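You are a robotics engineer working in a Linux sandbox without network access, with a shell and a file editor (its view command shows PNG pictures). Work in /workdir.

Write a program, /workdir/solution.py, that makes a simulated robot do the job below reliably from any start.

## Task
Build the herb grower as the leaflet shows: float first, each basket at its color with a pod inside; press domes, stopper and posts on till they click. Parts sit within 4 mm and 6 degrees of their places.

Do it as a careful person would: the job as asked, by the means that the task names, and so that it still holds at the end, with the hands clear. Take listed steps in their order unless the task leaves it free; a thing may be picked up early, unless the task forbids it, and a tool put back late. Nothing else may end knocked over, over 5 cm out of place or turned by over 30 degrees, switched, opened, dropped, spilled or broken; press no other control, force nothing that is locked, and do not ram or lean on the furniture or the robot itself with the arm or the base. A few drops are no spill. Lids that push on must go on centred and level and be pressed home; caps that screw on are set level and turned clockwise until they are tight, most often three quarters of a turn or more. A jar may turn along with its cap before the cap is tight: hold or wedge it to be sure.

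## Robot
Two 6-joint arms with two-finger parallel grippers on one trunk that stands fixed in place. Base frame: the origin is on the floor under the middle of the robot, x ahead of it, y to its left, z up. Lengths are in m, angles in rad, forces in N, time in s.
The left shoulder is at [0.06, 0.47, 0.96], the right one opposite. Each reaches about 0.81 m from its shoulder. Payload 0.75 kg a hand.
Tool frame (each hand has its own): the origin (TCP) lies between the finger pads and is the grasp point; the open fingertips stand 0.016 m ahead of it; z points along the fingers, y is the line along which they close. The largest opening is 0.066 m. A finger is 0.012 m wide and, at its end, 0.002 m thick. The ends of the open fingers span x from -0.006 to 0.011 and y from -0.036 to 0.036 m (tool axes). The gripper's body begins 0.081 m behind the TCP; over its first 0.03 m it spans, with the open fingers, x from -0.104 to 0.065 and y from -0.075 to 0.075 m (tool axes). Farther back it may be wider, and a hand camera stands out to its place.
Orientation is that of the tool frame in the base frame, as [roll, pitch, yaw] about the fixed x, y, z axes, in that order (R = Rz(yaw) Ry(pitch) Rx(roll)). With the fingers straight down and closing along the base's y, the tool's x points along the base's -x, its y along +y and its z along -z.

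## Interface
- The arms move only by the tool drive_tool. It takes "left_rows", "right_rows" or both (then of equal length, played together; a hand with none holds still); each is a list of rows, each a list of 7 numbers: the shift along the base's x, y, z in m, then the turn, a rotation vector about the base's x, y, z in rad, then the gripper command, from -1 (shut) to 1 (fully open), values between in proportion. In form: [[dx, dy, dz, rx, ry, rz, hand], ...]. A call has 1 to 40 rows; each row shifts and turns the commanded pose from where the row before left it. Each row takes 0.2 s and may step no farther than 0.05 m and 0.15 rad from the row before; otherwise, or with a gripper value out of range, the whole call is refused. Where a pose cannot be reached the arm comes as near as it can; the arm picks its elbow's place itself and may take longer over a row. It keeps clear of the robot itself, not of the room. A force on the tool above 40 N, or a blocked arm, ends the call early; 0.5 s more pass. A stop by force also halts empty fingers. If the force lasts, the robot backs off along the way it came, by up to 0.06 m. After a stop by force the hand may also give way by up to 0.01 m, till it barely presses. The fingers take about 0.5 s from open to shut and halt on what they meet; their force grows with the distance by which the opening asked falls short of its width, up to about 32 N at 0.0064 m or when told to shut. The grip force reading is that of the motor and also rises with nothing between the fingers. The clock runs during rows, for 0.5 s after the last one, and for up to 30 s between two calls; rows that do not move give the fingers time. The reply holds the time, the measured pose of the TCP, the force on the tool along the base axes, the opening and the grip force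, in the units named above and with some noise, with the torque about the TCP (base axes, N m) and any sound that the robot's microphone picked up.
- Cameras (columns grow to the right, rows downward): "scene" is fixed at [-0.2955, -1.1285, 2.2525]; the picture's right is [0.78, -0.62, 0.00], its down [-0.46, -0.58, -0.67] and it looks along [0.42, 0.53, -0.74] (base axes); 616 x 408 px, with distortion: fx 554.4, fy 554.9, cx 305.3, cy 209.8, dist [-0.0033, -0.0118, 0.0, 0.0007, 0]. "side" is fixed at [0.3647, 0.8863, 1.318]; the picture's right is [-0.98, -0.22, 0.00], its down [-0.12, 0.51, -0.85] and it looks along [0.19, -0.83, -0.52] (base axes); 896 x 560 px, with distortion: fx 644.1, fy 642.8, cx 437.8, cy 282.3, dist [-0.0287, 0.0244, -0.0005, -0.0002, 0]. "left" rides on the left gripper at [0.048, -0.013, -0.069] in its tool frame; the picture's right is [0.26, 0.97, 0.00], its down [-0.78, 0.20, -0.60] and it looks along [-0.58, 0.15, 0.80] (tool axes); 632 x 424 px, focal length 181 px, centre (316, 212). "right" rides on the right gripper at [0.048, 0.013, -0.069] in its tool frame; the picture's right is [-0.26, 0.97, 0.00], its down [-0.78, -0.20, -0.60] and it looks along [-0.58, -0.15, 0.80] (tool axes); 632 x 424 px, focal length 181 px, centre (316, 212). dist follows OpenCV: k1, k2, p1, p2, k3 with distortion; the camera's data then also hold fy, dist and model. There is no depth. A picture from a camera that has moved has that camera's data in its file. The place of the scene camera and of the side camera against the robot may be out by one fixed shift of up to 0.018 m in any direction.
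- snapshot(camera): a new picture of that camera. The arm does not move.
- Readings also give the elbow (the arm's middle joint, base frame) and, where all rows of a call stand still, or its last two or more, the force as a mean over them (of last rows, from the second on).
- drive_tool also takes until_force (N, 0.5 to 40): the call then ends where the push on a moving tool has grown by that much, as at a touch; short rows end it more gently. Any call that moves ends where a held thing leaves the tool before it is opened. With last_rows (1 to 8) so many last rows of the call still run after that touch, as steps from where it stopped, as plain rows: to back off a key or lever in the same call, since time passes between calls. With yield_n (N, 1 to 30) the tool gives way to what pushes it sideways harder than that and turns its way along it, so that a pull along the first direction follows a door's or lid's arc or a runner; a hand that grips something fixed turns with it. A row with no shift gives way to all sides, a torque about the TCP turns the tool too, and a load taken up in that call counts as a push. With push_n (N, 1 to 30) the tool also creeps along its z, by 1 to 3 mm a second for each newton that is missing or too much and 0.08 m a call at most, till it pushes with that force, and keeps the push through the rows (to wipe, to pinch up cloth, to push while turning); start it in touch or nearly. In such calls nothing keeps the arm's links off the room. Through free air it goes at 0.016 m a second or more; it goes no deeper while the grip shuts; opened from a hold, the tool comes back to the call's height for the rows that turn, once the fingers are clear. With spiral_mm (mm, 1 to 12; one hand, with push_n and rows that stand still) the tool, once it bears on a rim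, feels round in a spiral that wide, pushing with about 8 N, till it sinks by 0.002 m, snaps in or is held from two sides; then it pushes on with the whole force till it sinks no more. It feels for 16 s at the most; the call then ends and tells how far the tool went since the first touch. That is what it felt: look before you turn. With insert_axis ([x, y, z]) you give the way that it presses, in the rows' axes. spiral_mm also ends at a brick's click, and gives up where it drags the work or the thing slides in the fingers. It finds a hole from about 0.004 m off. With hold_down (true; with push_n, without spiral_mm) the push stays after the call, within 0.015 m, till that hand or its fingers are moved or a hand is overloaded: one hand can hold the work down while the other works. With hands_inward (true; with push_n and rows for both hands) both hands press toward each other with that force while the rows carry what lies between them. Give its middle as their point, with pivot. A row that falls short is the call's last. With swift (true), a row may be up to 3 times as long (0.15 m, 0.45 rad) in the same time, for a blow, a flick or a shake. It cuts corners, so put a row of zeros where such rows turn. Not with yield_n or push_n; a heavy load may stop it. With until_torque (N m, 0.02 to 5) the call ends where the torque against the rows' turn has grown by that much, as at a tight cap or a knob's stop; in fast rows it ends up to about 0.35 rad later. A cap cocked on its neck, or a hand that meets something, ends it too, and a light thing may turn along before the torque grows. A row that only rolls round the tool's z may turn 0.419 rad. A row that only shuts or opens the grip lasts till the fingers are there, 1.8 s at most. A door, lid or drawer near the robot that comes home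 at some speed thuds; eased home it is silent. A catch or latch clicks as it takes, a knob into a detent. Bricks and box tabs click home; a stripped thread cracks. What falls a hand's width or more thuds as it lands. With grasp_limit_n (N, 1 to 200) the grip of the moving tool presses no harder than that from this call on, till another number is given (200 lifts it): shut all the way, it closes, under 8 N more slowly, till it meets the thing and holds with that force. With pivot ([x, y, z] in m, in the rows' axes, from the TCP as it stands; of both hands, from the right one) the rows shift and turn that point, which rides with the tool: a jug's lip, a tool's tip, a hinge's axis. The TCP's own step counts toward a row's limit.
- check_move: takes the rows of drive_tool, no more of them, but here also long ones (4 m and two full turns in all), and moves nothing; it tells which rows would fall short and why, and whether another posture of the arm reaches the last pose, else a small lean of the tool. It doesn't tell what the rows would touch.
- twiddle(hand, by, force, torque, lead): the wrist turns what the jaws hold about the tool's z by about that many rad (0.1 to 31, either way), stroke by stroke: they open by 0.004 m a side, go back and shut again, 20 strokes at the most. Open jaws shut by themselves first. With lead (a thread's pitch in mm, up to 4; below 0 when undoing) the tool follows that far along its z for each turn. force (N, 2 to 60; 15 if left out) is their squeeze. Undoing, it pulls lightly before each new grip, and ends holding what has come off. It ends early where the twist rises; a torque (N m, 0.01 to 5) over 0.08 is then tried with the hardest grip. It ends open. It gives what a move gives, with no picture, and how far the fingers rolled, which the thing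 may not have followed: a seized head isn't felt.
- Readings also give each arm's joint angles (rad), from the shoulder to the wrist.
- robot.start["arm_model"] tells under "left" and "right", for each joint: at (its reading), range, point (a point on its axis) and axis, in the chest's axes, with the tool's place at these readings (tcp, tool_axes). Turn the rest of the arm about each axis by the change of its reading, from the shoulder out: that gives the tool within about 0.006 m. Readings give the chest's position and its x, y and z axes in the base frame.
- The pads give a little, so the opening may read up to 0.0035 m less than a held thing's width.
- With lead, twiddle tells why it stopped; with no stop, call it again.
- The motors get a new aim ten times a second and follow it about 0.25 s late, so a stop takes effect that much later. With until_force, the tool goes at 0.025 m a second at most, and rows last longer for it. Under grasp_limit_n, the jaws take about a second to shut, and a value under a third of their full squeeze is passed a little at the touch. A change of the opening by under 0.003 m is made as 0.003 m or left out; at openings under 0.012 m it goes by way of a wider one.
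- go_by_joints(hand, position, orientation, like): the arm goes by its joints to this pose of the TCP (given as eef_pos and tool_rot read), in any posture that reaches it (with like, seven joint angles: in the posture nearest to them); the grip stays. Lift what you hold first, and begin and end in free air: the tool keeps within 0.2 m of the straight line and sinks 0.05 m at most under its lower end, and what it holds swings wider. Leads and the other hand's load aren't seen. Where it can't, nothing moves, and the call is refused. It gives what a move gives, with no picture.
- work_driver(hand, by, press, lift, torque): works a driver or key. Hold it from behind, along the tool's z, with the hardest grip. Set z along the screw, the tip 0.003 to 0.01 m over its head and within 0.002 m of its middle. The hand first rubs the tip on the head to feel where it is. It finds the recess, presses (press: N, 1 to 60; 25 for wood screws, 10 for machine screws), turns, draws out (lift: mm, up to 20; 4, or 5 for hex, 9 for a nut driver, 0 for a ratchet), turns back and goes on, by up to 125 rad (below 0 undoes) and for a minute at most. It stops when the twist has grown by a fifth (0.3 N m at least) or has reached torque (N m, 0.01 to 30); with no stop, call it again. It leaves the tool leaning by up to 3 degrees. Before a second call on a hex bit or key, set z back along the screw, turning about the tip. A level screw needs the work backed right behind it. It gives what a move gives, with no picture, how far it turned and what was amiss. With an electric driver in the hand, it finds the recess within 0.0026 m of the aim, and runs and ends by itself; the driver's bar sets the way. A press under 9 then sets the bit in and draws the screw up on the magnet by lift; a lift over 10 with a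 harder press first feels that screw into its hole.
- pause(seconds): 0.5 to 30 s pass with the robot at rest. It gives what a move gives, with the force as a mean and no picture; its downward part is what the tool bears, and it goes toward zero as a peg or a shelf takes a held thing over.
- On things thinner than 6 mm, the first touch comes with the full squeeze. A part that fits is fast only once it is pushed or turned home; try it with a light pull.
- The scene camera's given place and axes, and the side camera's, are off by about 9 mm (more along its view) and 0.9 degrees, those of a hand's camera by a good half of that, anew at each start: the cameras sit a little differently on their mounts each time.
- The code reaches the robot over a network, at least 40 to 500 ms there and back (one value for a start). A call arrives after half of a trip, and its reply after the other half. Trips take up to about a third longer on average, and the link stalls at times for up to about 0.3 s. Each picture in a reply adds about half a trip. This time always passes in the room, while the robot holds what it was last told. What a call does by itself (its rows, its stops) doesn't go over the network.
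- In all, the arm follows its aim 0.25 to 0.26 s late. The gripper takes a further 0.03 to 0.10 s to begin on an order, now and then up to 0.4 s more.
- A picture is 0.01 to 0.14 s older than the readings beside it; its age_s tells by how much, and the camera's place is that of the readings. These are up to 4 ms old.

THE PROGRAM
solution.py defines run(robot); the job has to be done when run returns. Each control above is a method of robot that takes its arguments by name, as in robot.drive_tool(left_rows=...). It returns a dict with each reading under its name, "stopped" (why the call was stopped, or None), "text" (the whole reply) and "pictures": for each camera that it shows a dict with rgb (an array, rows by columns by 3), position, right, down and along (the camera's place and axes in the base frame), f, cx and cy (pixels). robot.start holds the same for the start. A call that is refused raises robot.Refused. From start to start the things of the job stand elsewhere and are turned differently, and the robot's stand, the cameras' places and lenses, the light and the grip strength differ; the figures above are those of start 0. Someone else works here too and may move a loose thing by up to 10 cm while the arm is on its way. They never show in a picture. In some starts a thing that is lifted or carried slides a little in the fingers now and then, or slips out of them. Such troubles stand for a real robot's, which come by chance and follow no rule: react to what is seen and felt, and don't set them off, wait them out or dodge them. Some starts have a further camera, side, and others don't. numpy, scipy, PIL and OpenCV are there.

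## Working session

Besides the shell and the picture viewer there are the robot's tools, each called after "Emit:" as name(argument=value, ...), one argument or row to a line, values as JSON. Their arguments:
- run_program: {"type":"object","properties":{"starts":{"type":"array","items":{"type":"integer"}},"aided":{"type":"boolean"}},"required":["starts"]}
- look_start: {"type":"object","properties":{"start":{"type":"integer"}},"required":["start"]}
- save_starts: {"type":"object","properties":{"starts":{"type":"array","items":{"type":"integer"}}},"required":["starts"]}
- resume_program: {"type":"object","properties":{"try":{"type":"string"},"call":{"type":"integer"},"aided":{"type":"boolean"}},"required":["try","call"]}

Start 0 reads:
time_s: 0.0
left_eef_pos: [0.3336, 0.1166, 1.0376]
left_tool_rot: [3.129, -0.009, 3.138]
left_wrist_force: [-0.5, 0.3, -0.1]
left_ft_torque: [0.01, 0.01, 0.02]
left_grip_width: 0.066
left_grip_force: 0.1
left_joint angles: [0.913, 0.318, 0.0, 1.216, 0.0, 1.623, 0.908]
left_elbow: [0.1519, 0.351, 1.226]
right_eef_pos: [0.3006, -0.7393, 1.0979]
right_tool_rot: [3.133, -0.009, 3.138]
right_wrist_force: [0.7, 0.3, -0.3]
right_ft_torque: [0.04, 0.02, 0.0]
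right_grip_width: 0.066
right_grip_force: 0.1
right_joint angles: [-0.84, 0.023, 0.0, 1.419, 0.0, 1.712, -0.838]
right_elbow: [0.104, -0.519, 1.2588]
chest position: [0.0001, 0.0001, 0.96]
chest axes: [[1.0, -0.0004, 0.0], [0.0004, 1.0, 0.0], [0.0, 0.0, 1.0]]
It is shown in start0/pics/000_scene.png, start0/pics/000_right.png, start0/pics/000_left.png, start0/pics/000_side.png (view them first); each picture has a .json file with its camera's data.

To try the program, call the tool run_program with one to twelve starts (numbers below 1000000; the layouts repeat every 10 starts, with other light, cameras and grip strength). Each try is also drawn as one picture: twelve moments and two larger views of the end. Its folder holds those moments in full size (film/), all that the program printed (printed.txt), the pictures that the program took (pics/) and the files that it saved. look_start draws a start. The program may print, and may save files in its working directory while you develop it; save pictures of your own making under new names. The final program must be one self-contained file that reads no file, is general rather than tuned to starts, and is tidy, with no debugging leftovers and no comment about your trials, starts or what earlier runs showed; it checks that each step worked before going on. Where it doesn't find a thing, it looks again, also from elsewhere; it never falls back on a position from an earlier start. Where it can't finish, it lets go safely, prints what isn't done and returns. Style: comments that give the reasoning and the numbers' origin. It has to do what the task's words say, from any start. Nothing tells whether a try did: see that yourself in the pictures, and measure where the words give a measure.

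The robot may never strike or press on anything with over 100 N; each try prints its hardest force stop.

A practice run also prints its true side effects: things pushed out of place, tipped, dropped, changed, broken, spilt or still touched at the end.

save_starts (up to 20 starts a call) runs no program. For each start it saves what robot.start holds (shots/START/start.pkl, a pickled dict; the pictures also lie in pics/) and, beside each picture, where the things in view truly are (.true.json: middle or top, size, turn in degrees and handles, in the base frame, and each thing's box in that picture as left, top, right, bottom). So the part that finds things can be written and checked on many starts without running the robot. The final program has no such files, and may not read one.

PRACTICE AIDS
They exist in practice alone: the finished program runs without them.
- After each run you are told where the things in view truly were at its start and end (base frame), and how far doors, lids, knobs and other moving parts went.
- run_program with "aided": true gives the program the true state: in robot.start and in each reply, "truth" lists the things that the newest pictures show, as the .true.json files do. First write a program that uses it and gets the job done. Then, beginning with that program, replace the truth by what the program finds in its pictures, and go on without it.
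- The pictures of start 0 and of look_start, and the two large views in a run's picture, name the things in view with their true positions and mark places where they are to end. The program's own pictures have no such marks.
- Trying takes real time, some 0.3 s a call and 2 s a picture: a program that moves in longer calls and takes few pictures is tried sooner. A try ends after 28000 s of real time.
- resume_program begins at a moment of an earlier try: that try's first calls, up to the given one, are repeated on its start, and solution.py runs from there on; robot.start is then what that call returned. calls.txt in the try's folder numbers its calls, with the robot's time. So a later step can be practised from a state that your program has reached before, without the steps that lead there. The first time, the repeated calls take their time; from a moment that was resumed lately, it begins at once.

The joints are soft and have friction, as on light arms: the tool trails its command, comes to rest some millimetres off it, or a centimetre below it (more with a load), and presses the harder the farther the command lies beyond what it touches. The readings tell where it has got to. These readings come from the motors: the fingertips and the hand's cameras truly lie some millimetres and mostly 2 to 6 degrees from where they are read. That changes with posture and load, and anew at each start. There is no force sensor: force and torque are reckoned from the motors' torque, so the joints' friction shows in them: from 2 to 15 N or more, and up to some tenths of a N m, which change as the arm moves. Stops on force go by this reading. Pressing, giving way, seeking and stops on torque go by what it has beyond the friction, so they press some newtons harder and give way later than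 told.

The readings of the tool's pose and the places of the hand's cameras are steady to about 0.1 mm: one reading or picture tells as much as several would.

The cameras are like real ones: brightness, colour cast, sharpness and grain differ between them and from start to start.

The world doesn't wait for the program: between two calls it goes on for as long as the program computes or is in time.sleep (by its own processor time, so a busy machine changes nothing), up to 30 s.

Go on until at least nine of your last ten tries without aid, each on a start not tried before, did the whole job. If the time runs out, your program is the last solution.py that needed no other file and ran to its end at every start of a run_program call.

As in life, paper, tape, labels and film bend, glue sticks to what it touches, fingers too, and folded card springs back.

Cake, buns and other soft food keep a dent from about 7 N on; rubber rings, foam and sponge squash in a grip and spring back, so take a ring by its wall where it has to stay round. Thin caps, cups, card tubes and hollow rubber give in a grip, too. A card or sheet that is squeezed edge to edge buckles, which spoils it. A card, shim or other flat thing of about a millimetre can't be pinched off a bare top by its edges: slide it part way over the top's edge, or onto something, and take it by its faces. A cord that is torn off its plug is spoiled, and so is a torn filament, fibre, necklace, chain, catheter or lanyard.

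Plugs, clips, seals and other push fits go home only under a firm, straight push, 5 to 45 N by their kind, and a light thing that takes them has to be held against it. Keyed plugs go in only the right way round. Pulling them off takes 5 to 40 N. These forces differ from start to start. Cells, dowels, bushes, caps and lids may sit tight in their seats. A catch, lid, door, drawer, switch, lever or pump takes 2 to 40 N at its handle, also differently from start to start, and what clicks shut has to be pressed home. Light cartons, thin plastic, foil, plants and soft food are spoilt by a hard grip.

```bash
cd /workdir; ls -laR . | head -60; nproc; free -g; python3 -c "import numpy, scipy, cv2, PIL; print(numpy.__version__, scipy.__version__, cv2.__version__, PIL.__version__)"; python3 --version; pip list 2>/dev/null
```

```text
.:
total 16
drwxr-xr-x  4 agent agent 4096 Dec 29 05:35 .
drwxr-xr-x 22 root  root  4096 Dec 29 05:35 ..
drwxr-xr-x  2 agent agent 4096 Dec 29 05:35 pics
drwxr-xr-x  3 agent agent 4096 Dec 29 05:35 start0

./pics:
total 8
drwxr-xr-x 2 agent agent 4096 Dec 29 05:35 .
drwxr-xr-x 4 agent agent 4096 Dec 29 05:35 ..

./start0:
total 12
drwxr-xr-x 3 agent agent 4096 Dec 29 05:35 .
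drwxr-xr-x 4 agent agent 4096 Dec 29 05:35 ..
drwxr-xr-x 2 agent agent 4096 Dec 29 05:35 pics

./start0/pics:
total 2000
drwxr-xr-x 2 agent agent   4096 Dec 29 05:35 .
drwxr-xr-x 3 agent agent   4096 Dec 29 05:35 ..
-rw-r--r-- 1 agent agent    197 Jan  1  1970 000_left.json
-rw-r--r-- 1 agent agent 401396 Jan  1  1970 000_left.png
-rw-r--r-- 1 agent agent    198 Jan  1  1970 000_right.json
-rw-r--r-- 1 agent agent 406132 Jan  1  1970 000_right.png
-rw-r--r-- 1 agent agent    275 Jan  1  1970 000_scene.json
-rw-r--r-- 1 agent agent 389354 Jan  1  1970 000_scene.png
-rw-r--r-- 1 agent agent    276 Jan  1  1970 000_side.json
-rw-r--r-- 1 agent agent 818999 Jan  1  1970 000_side.png
2
               total        used        free      shared  buff/cache   available
Mem:               3           0           3           0           0           3
Swap:              0           0           0
2.3.5 1.16.1 4.12.0 12.3.0
Python 3.13.15
```

View /workdir/start0/pics/000_scene.png

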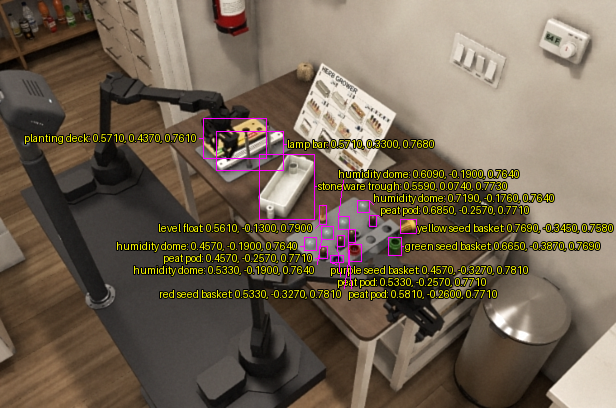

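View /workdir/start0/pics/000_side.png

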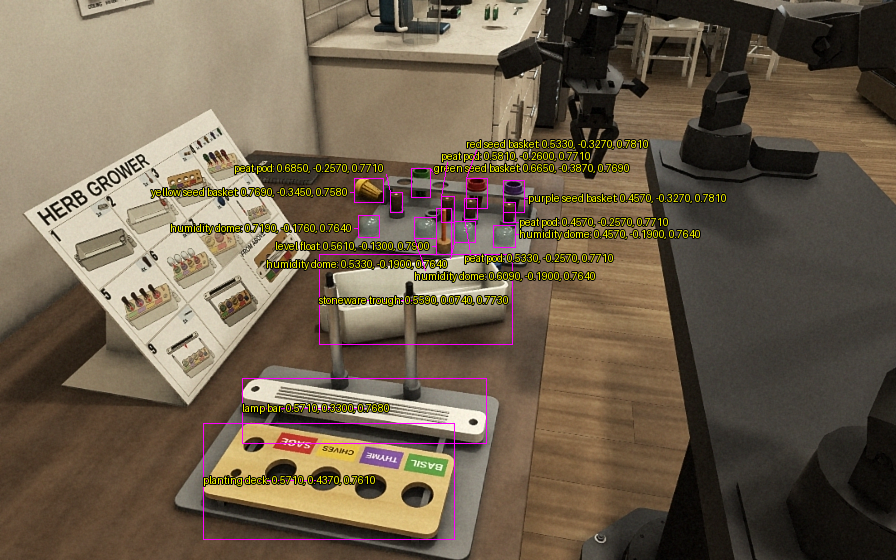

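View /workdir/start0/pics/000_left.png

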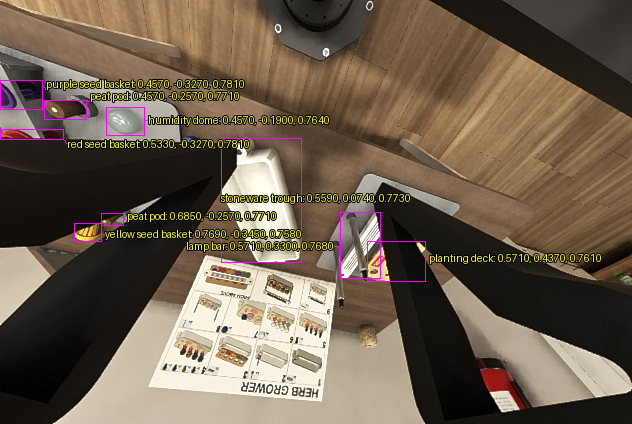

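View /workdir/start0/pics/000_right.png

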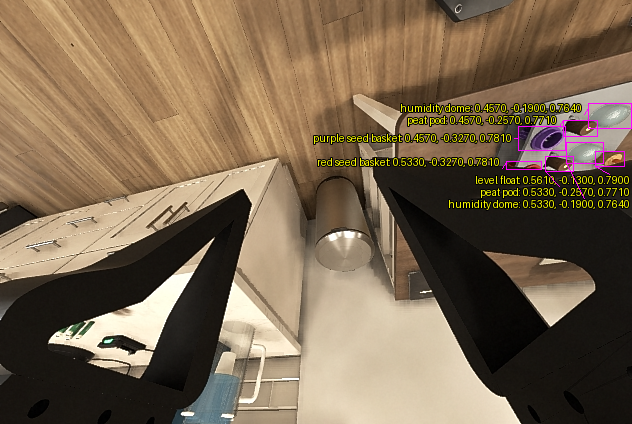

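Emit:
save_starts(
  starts=[0,1,2,3,4,5,6,7,8,9,10,11,12,13,14,15,16,17,18,19],
)

```text
shots/0: start.pkl, pics/000_scene.true.json, pics/000_right.true.json, pics/000_left.true.json, pics/000_side.true.json
shots/1: start.pkl, pics/000_scene.true.json, pics/000_right.true.json, pics/000_left.true.json, pics/000_side.true.json
shots/2: start.pkl, pics/000_scene.true.json, pics/000_right.true.json, pics/000_left.true.json, pics/000_side.true.json
shots/3: start.pkl, pics/000_scene.true.json, pics/000_right.true.json, pics/000_left.true.json, pics/000_side.true.json
shots/4: start.pkl, pics/000_scene.true.json, pics/000_right.true.json, pics/000_left.true.json, pics/000_side.true.json
shots/5: start.pkl, pics/000_scene.true.json, pics/000_right.true.json, pics/000_left.true.json, pics/000_side.true.json
shots/6: start.pkl, pics/000_scene.true.json, pics/000_right.true.json, pics/000_left.true.json, pics/000_side.true.json
shots/7: start.pkl, pics/000_scene.true.json, pics/000_right.true.json, pics/000_left.true.json, pics/000_side.true.json
shots/8: start.pkl, pics/000_scene.true.json, pics/000_right.true.json, pics/000_left.true.json, pics/000_side.true.json
shots/9: start.pkl, pics/000_scene.true.json, pics/000_right.true.json, pics/000_left.true.json, pics/000_side.true.json
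shots/10: start.pkl, pics/000_scene.true.json, pics/000_right.true.json, pics/000_left.true.json, pics/000_side.true.json
shots/11: start.pkl, pics/000_scene.true.json, pics/000_right.true.json, pics/000_left.true.json, pics/000_side.true.json
shots/12: start.pkl, pics/000_scene.true.json, pics/000_right.true.json, pics/000_left.true.json, pics/000_side.true.json
shots/13: start.pkl, pics/000_scene.true.json, pics/000_right.true.json, pics/000_left.true.json, pics/000_side.true.json
shots/14: start.pkl, pics/000_scene.true.json, pics/000_right.true.json, pics/000_left.true.json, pics/000_side.true.json
shots/15: start.pkl, pics/000_scene.true.json, pics/000_right.true.json, pics/000_left.true.json, pics/000_side.true.json
shots/16: start.pkl, pics/000_scene.true.json, pics/000_right.true.json, pics/000_left.true.json, pics/000_side.true.json
shots/17: start.pkl, pics/000_scene.true.json, pics/000_right.true.json, pics/000_left.true.json, pics/000_side.true.json
shots/18: start.pkl, pics/000_scene.true.json, pics/000_right.true.json, pics/000_left.true.json, pics/000_side.true.json
shots/19: start.pkl, pics/000_scene.true.json, pics/000_right.true.json, pics/000_left.true.json, pics/000_side.true.json
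```

```bash
cd /workdir; cat start0/pics/*.json; echo; ls -R shots | head -40
```

```text
{"position": [0.2862, 0.1045, 1.1075], "right": [-0.2512, 0.9678, 0.0154], "down": [0.7825, 0.1937, 0.5917], "along": [0.5697, 0.1607, -0.806], "f": 180.6, "cx": 316.0, "cy": 212.0, "age_s": 0.015}{"position": [0.2526, -0.7262, 1.1681], "right": [0.2594, 0.9657, 0.0062], "down": [0.7803, -0.2134, 0.588], "along": [0.5692, -0.1477, -0.8089], "f": 180.6, "cx": 316.0, "cy": 212.0, "age_s": 0.05}{"position": [-0.2955, -1.1285, 2.2525], "right": [0.7834, -0.6215, 0.0], "down": [-0.4599, -0.5796, -0.6727], "along": [0.4181, 0.527, -0.7399], "f": 554.4, "cx": 305.3, "cy": 209.8, "fy": 554.9, "dist": [-0.0033, -0.0118, 0.0, 0.0007, 0], "model": "radial", "age_s": 0.093}{"position": [0.3647, 0.8863, 1.318], "right": [-0.9754, -0.2204, 0.0], "down": [-0.1154, 0.511, -0.8518], "along": [0.1877, -0.8309, -0.5239], "f": 644.1, "cx": 437.8, "cy": 282.3, "fy": 642.8, "dist": [-0.0287, 0.0244, -0.0005, -0.0002, 0], "model": "radial", "age_s": 0.08}
shots:
0
1
10
11
12
13
14
15
16
17
18
19
2
3
4
5
6
7
8
9

shots/0:
pics
start.pkl

shots/0/pics:
000_left.json
000_left.png
000_left.true.json
000_right.json
000_right.png
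000_right.true.json
000_scene.json
000_scene.png
000_scene.true.json
000_side.json
000_side.png
000_side.true.json
```

```bash
cd /workdir; cat shots/0/pics/000_side.true.json; echo; cat shots/0/pics/000_scene.true.json; echo; python3 -c "
import pickle
d=pickle.load(open('shots/0/start.pkl','rb'))
for k,v in d.items():
    if k=='pictures':
        for c,p in v.items(): print(c,{a:(b.shape if hasattr(b,'shape') and b.ndim>1 else b) for a,b in p.items()})
    else: print(k,v)
"; for i in $(seq 0 19); do ls shots/$i/pics | grep side.png | tr '\n' ' '; echo $i; done
```

```text
{"time_s": 0.0, "things": [{"name": "stoneware trough", "centre": [0.559, 0.074, 0.773], "size": [0.308, 0.11, 0.066], "yaw": 27.0, "tilt": 0, "foot_top_z": [0.74, 0.806], "box": [319, 254, 512, 344]}, {"name": "level float", "centre": [0.561, -0.13, 0.79], "size": [0.027, 0.027, 0.085], "yaw": -98.0, "tilt": 0, "foot_top_z": [0.748, 0.833], "box": [436, 208, 451, 254]}, {"name": "planting deck", "centre": [0.571, 0.437, 0.761], "size": [0.26, 0.11, 0.014], "yaw": 0.0, "tilt": 0, "foot_top_z": [0.754, 0.768], "box": [203, 423, 454, 539]}, {"name": "green seed basket", "centre": [0.665, -0.387, 0.769], "size": [0.043, 0.043, 0.058], "yaw": -19.0, "tilt": 0, "foot_top_z": [0.74, 0.798], "box": [411, 168, 430, 197]}, {"name": "peat pod", "centre": [0.457, -0.257, 0.771], "size": [0.025, 0.025, 0.047], "yaw": -90.0, "tilt": 0, "foot_top_z": [0.748, 0.795], "box": [503, 202, 515, 222]}, {"name": "purple seed basket", "centre": [0.457, -0.327, 0.781], "size": [0.043, 0.043, 0.058], "yaw": -90.0, "tilt": 0, "foot_top_z": [0.752, 0.81], "box": [503, 180, 524, 212]}, {"name": "peat pod", "centre": [0.533, -0.257, 0.771], "size": [0.025, 0.025, 0.047], "yaw": -90.0, "tilt": 0, "foot_top_z": [0.748, 0.795],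 "box": [464, 198, 477, 219]}, {"name": "yellow seed basket", "centre": [0.769, -0.345, 0.758], "size": [0.043, 0.043, 0.058], "yaw": -129.0, "tilt": 77, "foot_top_z": [0.722, 0.794], "box": [354, 178, 383, 202]}, {"name": "peat pod", "centre": [0.581, -0.26, 0.771], "size": [0.025, 0.025, 0.047], "yaw": 80.0, "tilt": 0, "foot_top_z": [0.748, 0.795], "box": [441, 196, 454, 222]}, {"name": "red seed basket", "centre": [0.533, -0.327, 0.781], "size": [0.043, 0.043, 0.058], "yaw": -90.0, "tilt": 0, "foot_top_z": [0.752, 0.81], "box": [466, 178, 487, 208]}, {"name": "peat pod", "centre": [0.685, -0.257, 0.771], "size": [0.025, 0.025, 0.047], "yaw": -90.0, "tilt": 0, "foot_top_z": [0.748, 0.795], "box": [390, 192, 402, 212]}, {"name": "lamp bar", "centre": [0.571, 0.33, 0.768], "size": [0.31, 0.04, 0.016], "yaw": 0.0, "tilt": 0, "foot_top_z": [0.76, 0.775], "box": [242, 378, 486, 443]}, {"name": "humidity dome", "centre": [0.457, -0.19, 0.764], "size": [0.041, 0.041, 0.032], "yaw": -90.0, "tilt": 0, "foot_top_z": [0.748, 0.779], "box": [493, 225, 515, 247]}, {"name": "humidity dome", "centre": [0.533, -0.19, 0.764], "size": [0.041, 0.041, 0.032], "yaw": -90.0, "tilt": 0, "foot_top_z": [0.748, 0.779], "box": [454, 221, 475, 242]}, {"name": "humidity dome", "centre": [0.609, -0.19, 0.764], "size": [0.041, 0.041, 0.032], "yaw": -90.0, "tilt": 0, "foot_top_z": [0.748, 0.779], "box": [414, 217, 436, 238]}, {"name": "humidity dome", "centre": [0.719, -0.176, 0.764], "size": [0.041, 0.041, 0.032], "yaw": 108.0, "tilt": 0, "foot_top_z": [0.748, 0.779], "box": [358, 215, 379, 237]}]}
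{"time_s": 0.0, "things": [{"name": "stoneware trough", "centre": [0.559, 0.074, 0.773], "size": [0.308, 0.11, 0.066], "yaw": 27.0, "tilt": 0, "foot_top_z": [0.74, 0.806], "box": [259, 154, 314, 219]}, {"name": "level float", "centre": [0.561, -0.13, 0.79], "size": [0.027, 0.027, 0.085], "yaw": -98.0, "tilt": 0, "foot_top_z": [0.748, 0.833], "box": [319, 205, 326, 224]}, {"name": "planting deck", "centre": [0.571, 0.437, 0.761], "size": [0.26, 0.11, 0.014], "yaw": 0.0, "tilt": 0, "foot_top_z": [0.754, 0.768], "box": [203, 118, 266, 158]}, {"name": "green seed basket", "centre": [0.665, -0.387, 0.769], "size": [0.043, 0.043, 0.058], "yaw": -19.0, "tilt": 0, "foot_top_z": [0.74, 0.798], "box": [388, 237, 401, 255]}, {"name": "peat pod", "centre": [0.457, -0.257, 0.771], "size": [0.025, 0.025, 0.047], "yaw": -90.0, "tilt": 0, "foot_top_z": [0.748, 0.795], "box": [319, 246, 327, 258]}, {"name": "purple seed basket", "centre": [0.457, -0.327, 0.781], "size": [0.043, 0.043, 0.058], "yaw": -90.0, "tilt": 0, "foot_top_z": [0.752, 0.81], "box": [330, 255, 343, 262]}, {"name": "peat pod", "centre": [0.533, -0.257, 0.771], "size": [0.025, 0.025, 0.047], "yaw": -90.0, "tilt": 0, "foot_top_z": [0.748, 0.795], "box": [337, 235, 344, 246]}, {"name": "yellow seed basket", "centre": [0.769, -0.345, 0.758], "size": [0.043, 0.043, 0.058], "yaw": -129.0, "tilt": 77, "foot_top_z": [0.722, 0.794], "box": [400, 219, 416, 233]}, {"name": "peat pod", "centre": [0.581, -0.26, 0.771], "size": [0.025, 0.025, 0.047], "yaw": 80.0, "tilt": 0, "foot_top_z": [0.748, 0.795], "box": [348, 229, 355, 242]}, {"name": "red seed basket", "centre": [0.533, -0.327, 0.781], "size": [0.043, 0.043, 0.058], "yaw": -90.0, "tilt": 0, "foot_top_z": [0.752, 0.81], "box": [348, 244, 361, 261]}, {"name": "peat pod", "centre":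 [0.685, -0.257, 0.771], "size": [0.025, 0.025, 0.047], "yaw": -90.0, "tilt": 0, "foot_top_z": [0.748, 0.795], "box": [369, 215, 376, 226]}, {"name": "lamp bar", "centre": [0.571, 0.33, 0.768], "size": [0.31, 0.04, 0.016], "yaw": 0.0, "tilt": 0, "foot_top_z": [0.76, 0.775], "box": [216, 131, 283, 170]}, {"name": "humidity dome", "centre": [0.457, -0.19, 0.764], "size": [0.041, 0.041, 0.032], "yaw": -90.0, "tilt": 0, "foot_top_z": [0.748, 0.779], "box": [304, 237, 316, 250]}, {"name": "humidity dome", "centre": [0.533, -0.19, 0.764], "size": [0.041, 0.041, 0.032], "yaw": -90.0, "tilt": 0, "foot_top_z": [0.748, 0.779], "box": [321, 226, 333, 239]}, {"name": "humidity dome", "centre": [0.609, -0.19, 0.764], "size": [0.041, 0.041, 0.032], "yaw": -90.0, "tilt": 0, "foot_top_z": [0.748, 0.779], "box": [338, 216, 349, 229]}, {"name": "humidity dome", "centre": [0.719, -0.176, 0.764], "size": [0.041, 0.041, 0.032], "yaw": 108.0, "tilt": 0, "foot_top_z": [0.748, 0.779], "box": [357, 200, 369, 212]}]}
stopped None
text time_s: 0.0
left_eef_pos: [0.3336, 0.1166, 1.0376]
left_tool_rot: [3.129, -0.009, 3.138]
left_wrist_force: [-0.5, 0.3, -0.1]
left_ft_torque: [0.01, 0.01, 0.02]
left_grip_width: 0.066
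left_grip_force: 0.1
left_joint angles: [0.913, 0.318, 0.0, 1.216, 0.0, 1.623, 0.908]
left_elbow: [0.1519, 0.351, 1.226]
right_eef_pos: [0.3006, -0.7393, 1.0979]
right_tool_rot: [3.133, -0.009, 3.138]
right_wrist_force: [0.7, 0.3, -0.3]
right_ft_torque: [0.04, 0.02, 0.0]
right_grip_width: 0.066
right_grip_force: 0.1
right_joint angles: [-0.84, 0.023, 0.0, 1.419, 0.0, 1.712, -0.838]
right_elbow: [0.104, -0.519, 1.2588]
chest position: [0.0001, 0.0001, 0.96]
chest axes: [[1.0, -0.0004, 0.0], [0.0004, 1.0, 0.0], [0.0, 0.0, 1.0]]
time_s 0.0
left_eef_pos [0.3336, 0.1166, 1.0376]
left_tool_rot [3.129, -0.009, 3.138]
left_wrist_force [-0.5, 0.3, -0.1]
left_ft_torque [0.01, 0.01, 0.02]
left_grip_width 0.066
left_grip_force 0.1
left_joint angles [0.913, 0.318, 0.0, 1.216, 0.0, 1.623, 0.908]
left_elbow [0.1519, 0.351, 1.226]
right_eef_pos [0.3006, -0.7393, 1.0979]
right_tool_rot [3.133, -0.009, 3.138]
right_wrist_force [0.7, 0.3, -0.3]
right_ft_torque [0.04, 0.02, 0.0]
right_grip_width 0.066
right_grip_force 0.1
right_joint angles [-0.84, 0.023, 0.0, 1.419, 0.0, 1.712, -0.838]
right_elbow [0.104, -0.519, 1.2588]
chest position [0.0001, 0.0001, 0.96]
chest axes [[1.0, -0.0004, 0.0], [0.0004, 1.0, 0.0], [0.0, 0.0, 1.0]]
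scene {'position': array([-0.2955, -1.1285,  2.2525]), 'right': array([ 0.7834, -0.6215,  0.    ]), 'down': array([-0.4599, -0.5796, -0.6727]), 'along': array([ 0.4181,  0.527 , -0.7399]), 'f': 554.4, 'cx': 305.3, 'cy': 209.8, 'fy': 554.9, 'dist': array([-0.0033, -0.0118,  0.    ,  0.0007,  0.    ]), 'model': 'radial', 'age_s': 0.093, 'rgb': (408, 616, 3)}
right {'position': array([ 0.2526, -0.7262,  1.1681]), 'right': array([0.2594, 0.9657, 0.0062]), 'down': array([ 0.7803, -0.2134,  0.588 ]), 'along': array([ 0.5692, -0.1477, -0.8089]), 'f': 180.6, 'cx': 316.0, 'cy': 212.0, 'age_s': 0.05, 'rgb': (424, 632, 3)}
left {'position': array([0.2862, 0.1045, 1.1075]), 'right': array([-0.2512,  0.9678,  0.0154]), 'down': array([0.7825, 0.1937, 0.5917]), 'along': array([ 0.5697,  0.1607, -0.806 ]), 'f': 180.6, 'cx': 316.0, 'cy': 212.0, 'age_s': 0.015, 'rgb': (424, 632, 3)}
side {'position': array([0.3647, 0.8863, 1.318 ]), 'right': array([-0.9754, -0.2204,  0.    ]), 'down': array([-0.1154,  0.511 , -0.8518]), 'along': array([ 0.1877, -0.8309, -0.5239]), 'f': 644.1, 'cx': 437.8, 'cy': 282.3, 'fy': 642.8, 'dist': array([-0.0287,  0.0244, -0.0005, -0.0002,  0.    ]), 'model': 'radial', 'age_s': 0.08, 'rgb': (560, 896, 3)}
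arm_model {'left': {'at': [0.91263, 0.3173, 0.0, 1.21719, -0.00052, 1.62316, 0.90775], 'range': [[-3.05433, 3.05433], [-1.81514, 1.22173], [0.0, 0.0], [0.03491, 3.10669], [-3.05433, 3.05433], [-1.8326, 2.19911], [-3.05433, 3.05433]], 'point': [[0.06, 0.47, -0.048], [0.06, 0.47, 0.0], [0.06, 0.47, 0.0], [0.1519, 0.3512, 0.2664], [0.2741, 0.1931, 0.2737], [0.3352, 0.114, 0.2773], [0.3342, 0.1154, 0.1726]], 'axis': [[0.0, 0.0, -1.0], [0.7911, 0.6117, 0.0], [0.0, 0.0, 0.0], [0.7911, 0.6117, 0.0], [-0.6113, 0.7906, -0.0363], [0.7911, 0.6117, 0.0004], [0.0095, -0.013, 0.9999]], 'slides': [False, False, False, False, False, False, False], 'tcp': [0.3334, 0.1166, 0.0776], 'tool_axes': [[-1.0, 0.0039, 0.0087], [0.0041, 0.9999, 0.0129], [-0.0087, 0.0129, -0.9999]]}, 'right': {'at': [-0.8402, 0.02217, 0.0, 1.41895, -0.00087, 1.71252, -0.83846], 'range': [[-3.05433, 3.05433], [-1.81514, 1.22173], [0.0, 0.0], [0.03491, 3.10669], [-3.05433, 3.05433], [-1.8326, 2.19911], [-3.05433, 3.05433]], 'point': [[0.06, -0.47, -0.0481], [0.06, -0.47, 0.0], [0.06, -0.47, 0.0], [0.1042, -0.5193, 0.2986], [0.2365, -0.667, 0.3245], [0.3027, -0.7409, 0.3374], [0.3017, -0.74, 0.2327]], 'axis': [[0.0, 0.0, 1.0], [0.7448, 0.6673, 0.0], [0.0, 0.0, 0.0], [0.7448, 0.6673, 0.0], [0.6617, -0.7386, 0.1293], [0.7449, 0.6672, -0.0008], [-0.0087, 0.0085, -0.9999]], 'slides': [False, False, False, False, False, False, False], 'tcp': [0.301, -0.7392, 0.1377], 'tool_axes': [[-1.0, 0.0027, 0.0079], [0.0028, 1.0, 0.0085], [-0.0079, 0.0085, -0.9999]]}}
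000_side.png 0
000_side.png 1
000_side.png 2
000_side.png 3
000_side.png 4
000_side.png 5
000_side.png 6
000_side.png 7
000_side.png 8
000_side.png 9
000_side.png 10
000_side.png 11
000_side.png 12
000_side.png 13
000_side.png 14
000_side.png 15
000_side.png 16
000_side.png 17
000_side.png 18
000_side.png 19
```

```bash
cd /workdir; mkdir -p v; python3 -c "
import cv2, numpy as np
im=cv2.imread('shots/0/pics/000_side.png')
cv2.imwrite('v/a.png',cv2.resize(im[100:420,10:330],None,fx=4,fy=4,interpolation=cv2.INTER_CUBIC))
cv2.imwrite('v/b.png',cv2.resize(im[150:350,300:560],None,fx=5,fy=5,interpolation=cv2.INTER_CUBIC))
ims=[cv2.imread(f'shots/{i}/pics/000_side.png') for i in range(10)]
print([i.shape for i in ims])
ims=[cv2.resize(i,(896,560)) for i in ims]
cv2.imwrite('v/c.png',np.vstack([np.hstack(ims[0:2]),np.hstack(ims[2:4])]))
cv2.imwrite('v/d.png',np.vstack([np.hstack(ims[4:6]),np.hstack(ims[6:8]),np.hstack(ims[8:10])]))
"
```

```text
[(560, 896, 3), (560, 896, 3), (560, 896, 3), (560, 896, 3), (560, 896, 3), (560, 896, 3), (560, 896, 3), (560, 896, 3), (560, 896, 3), (560, 896, 3)]
```

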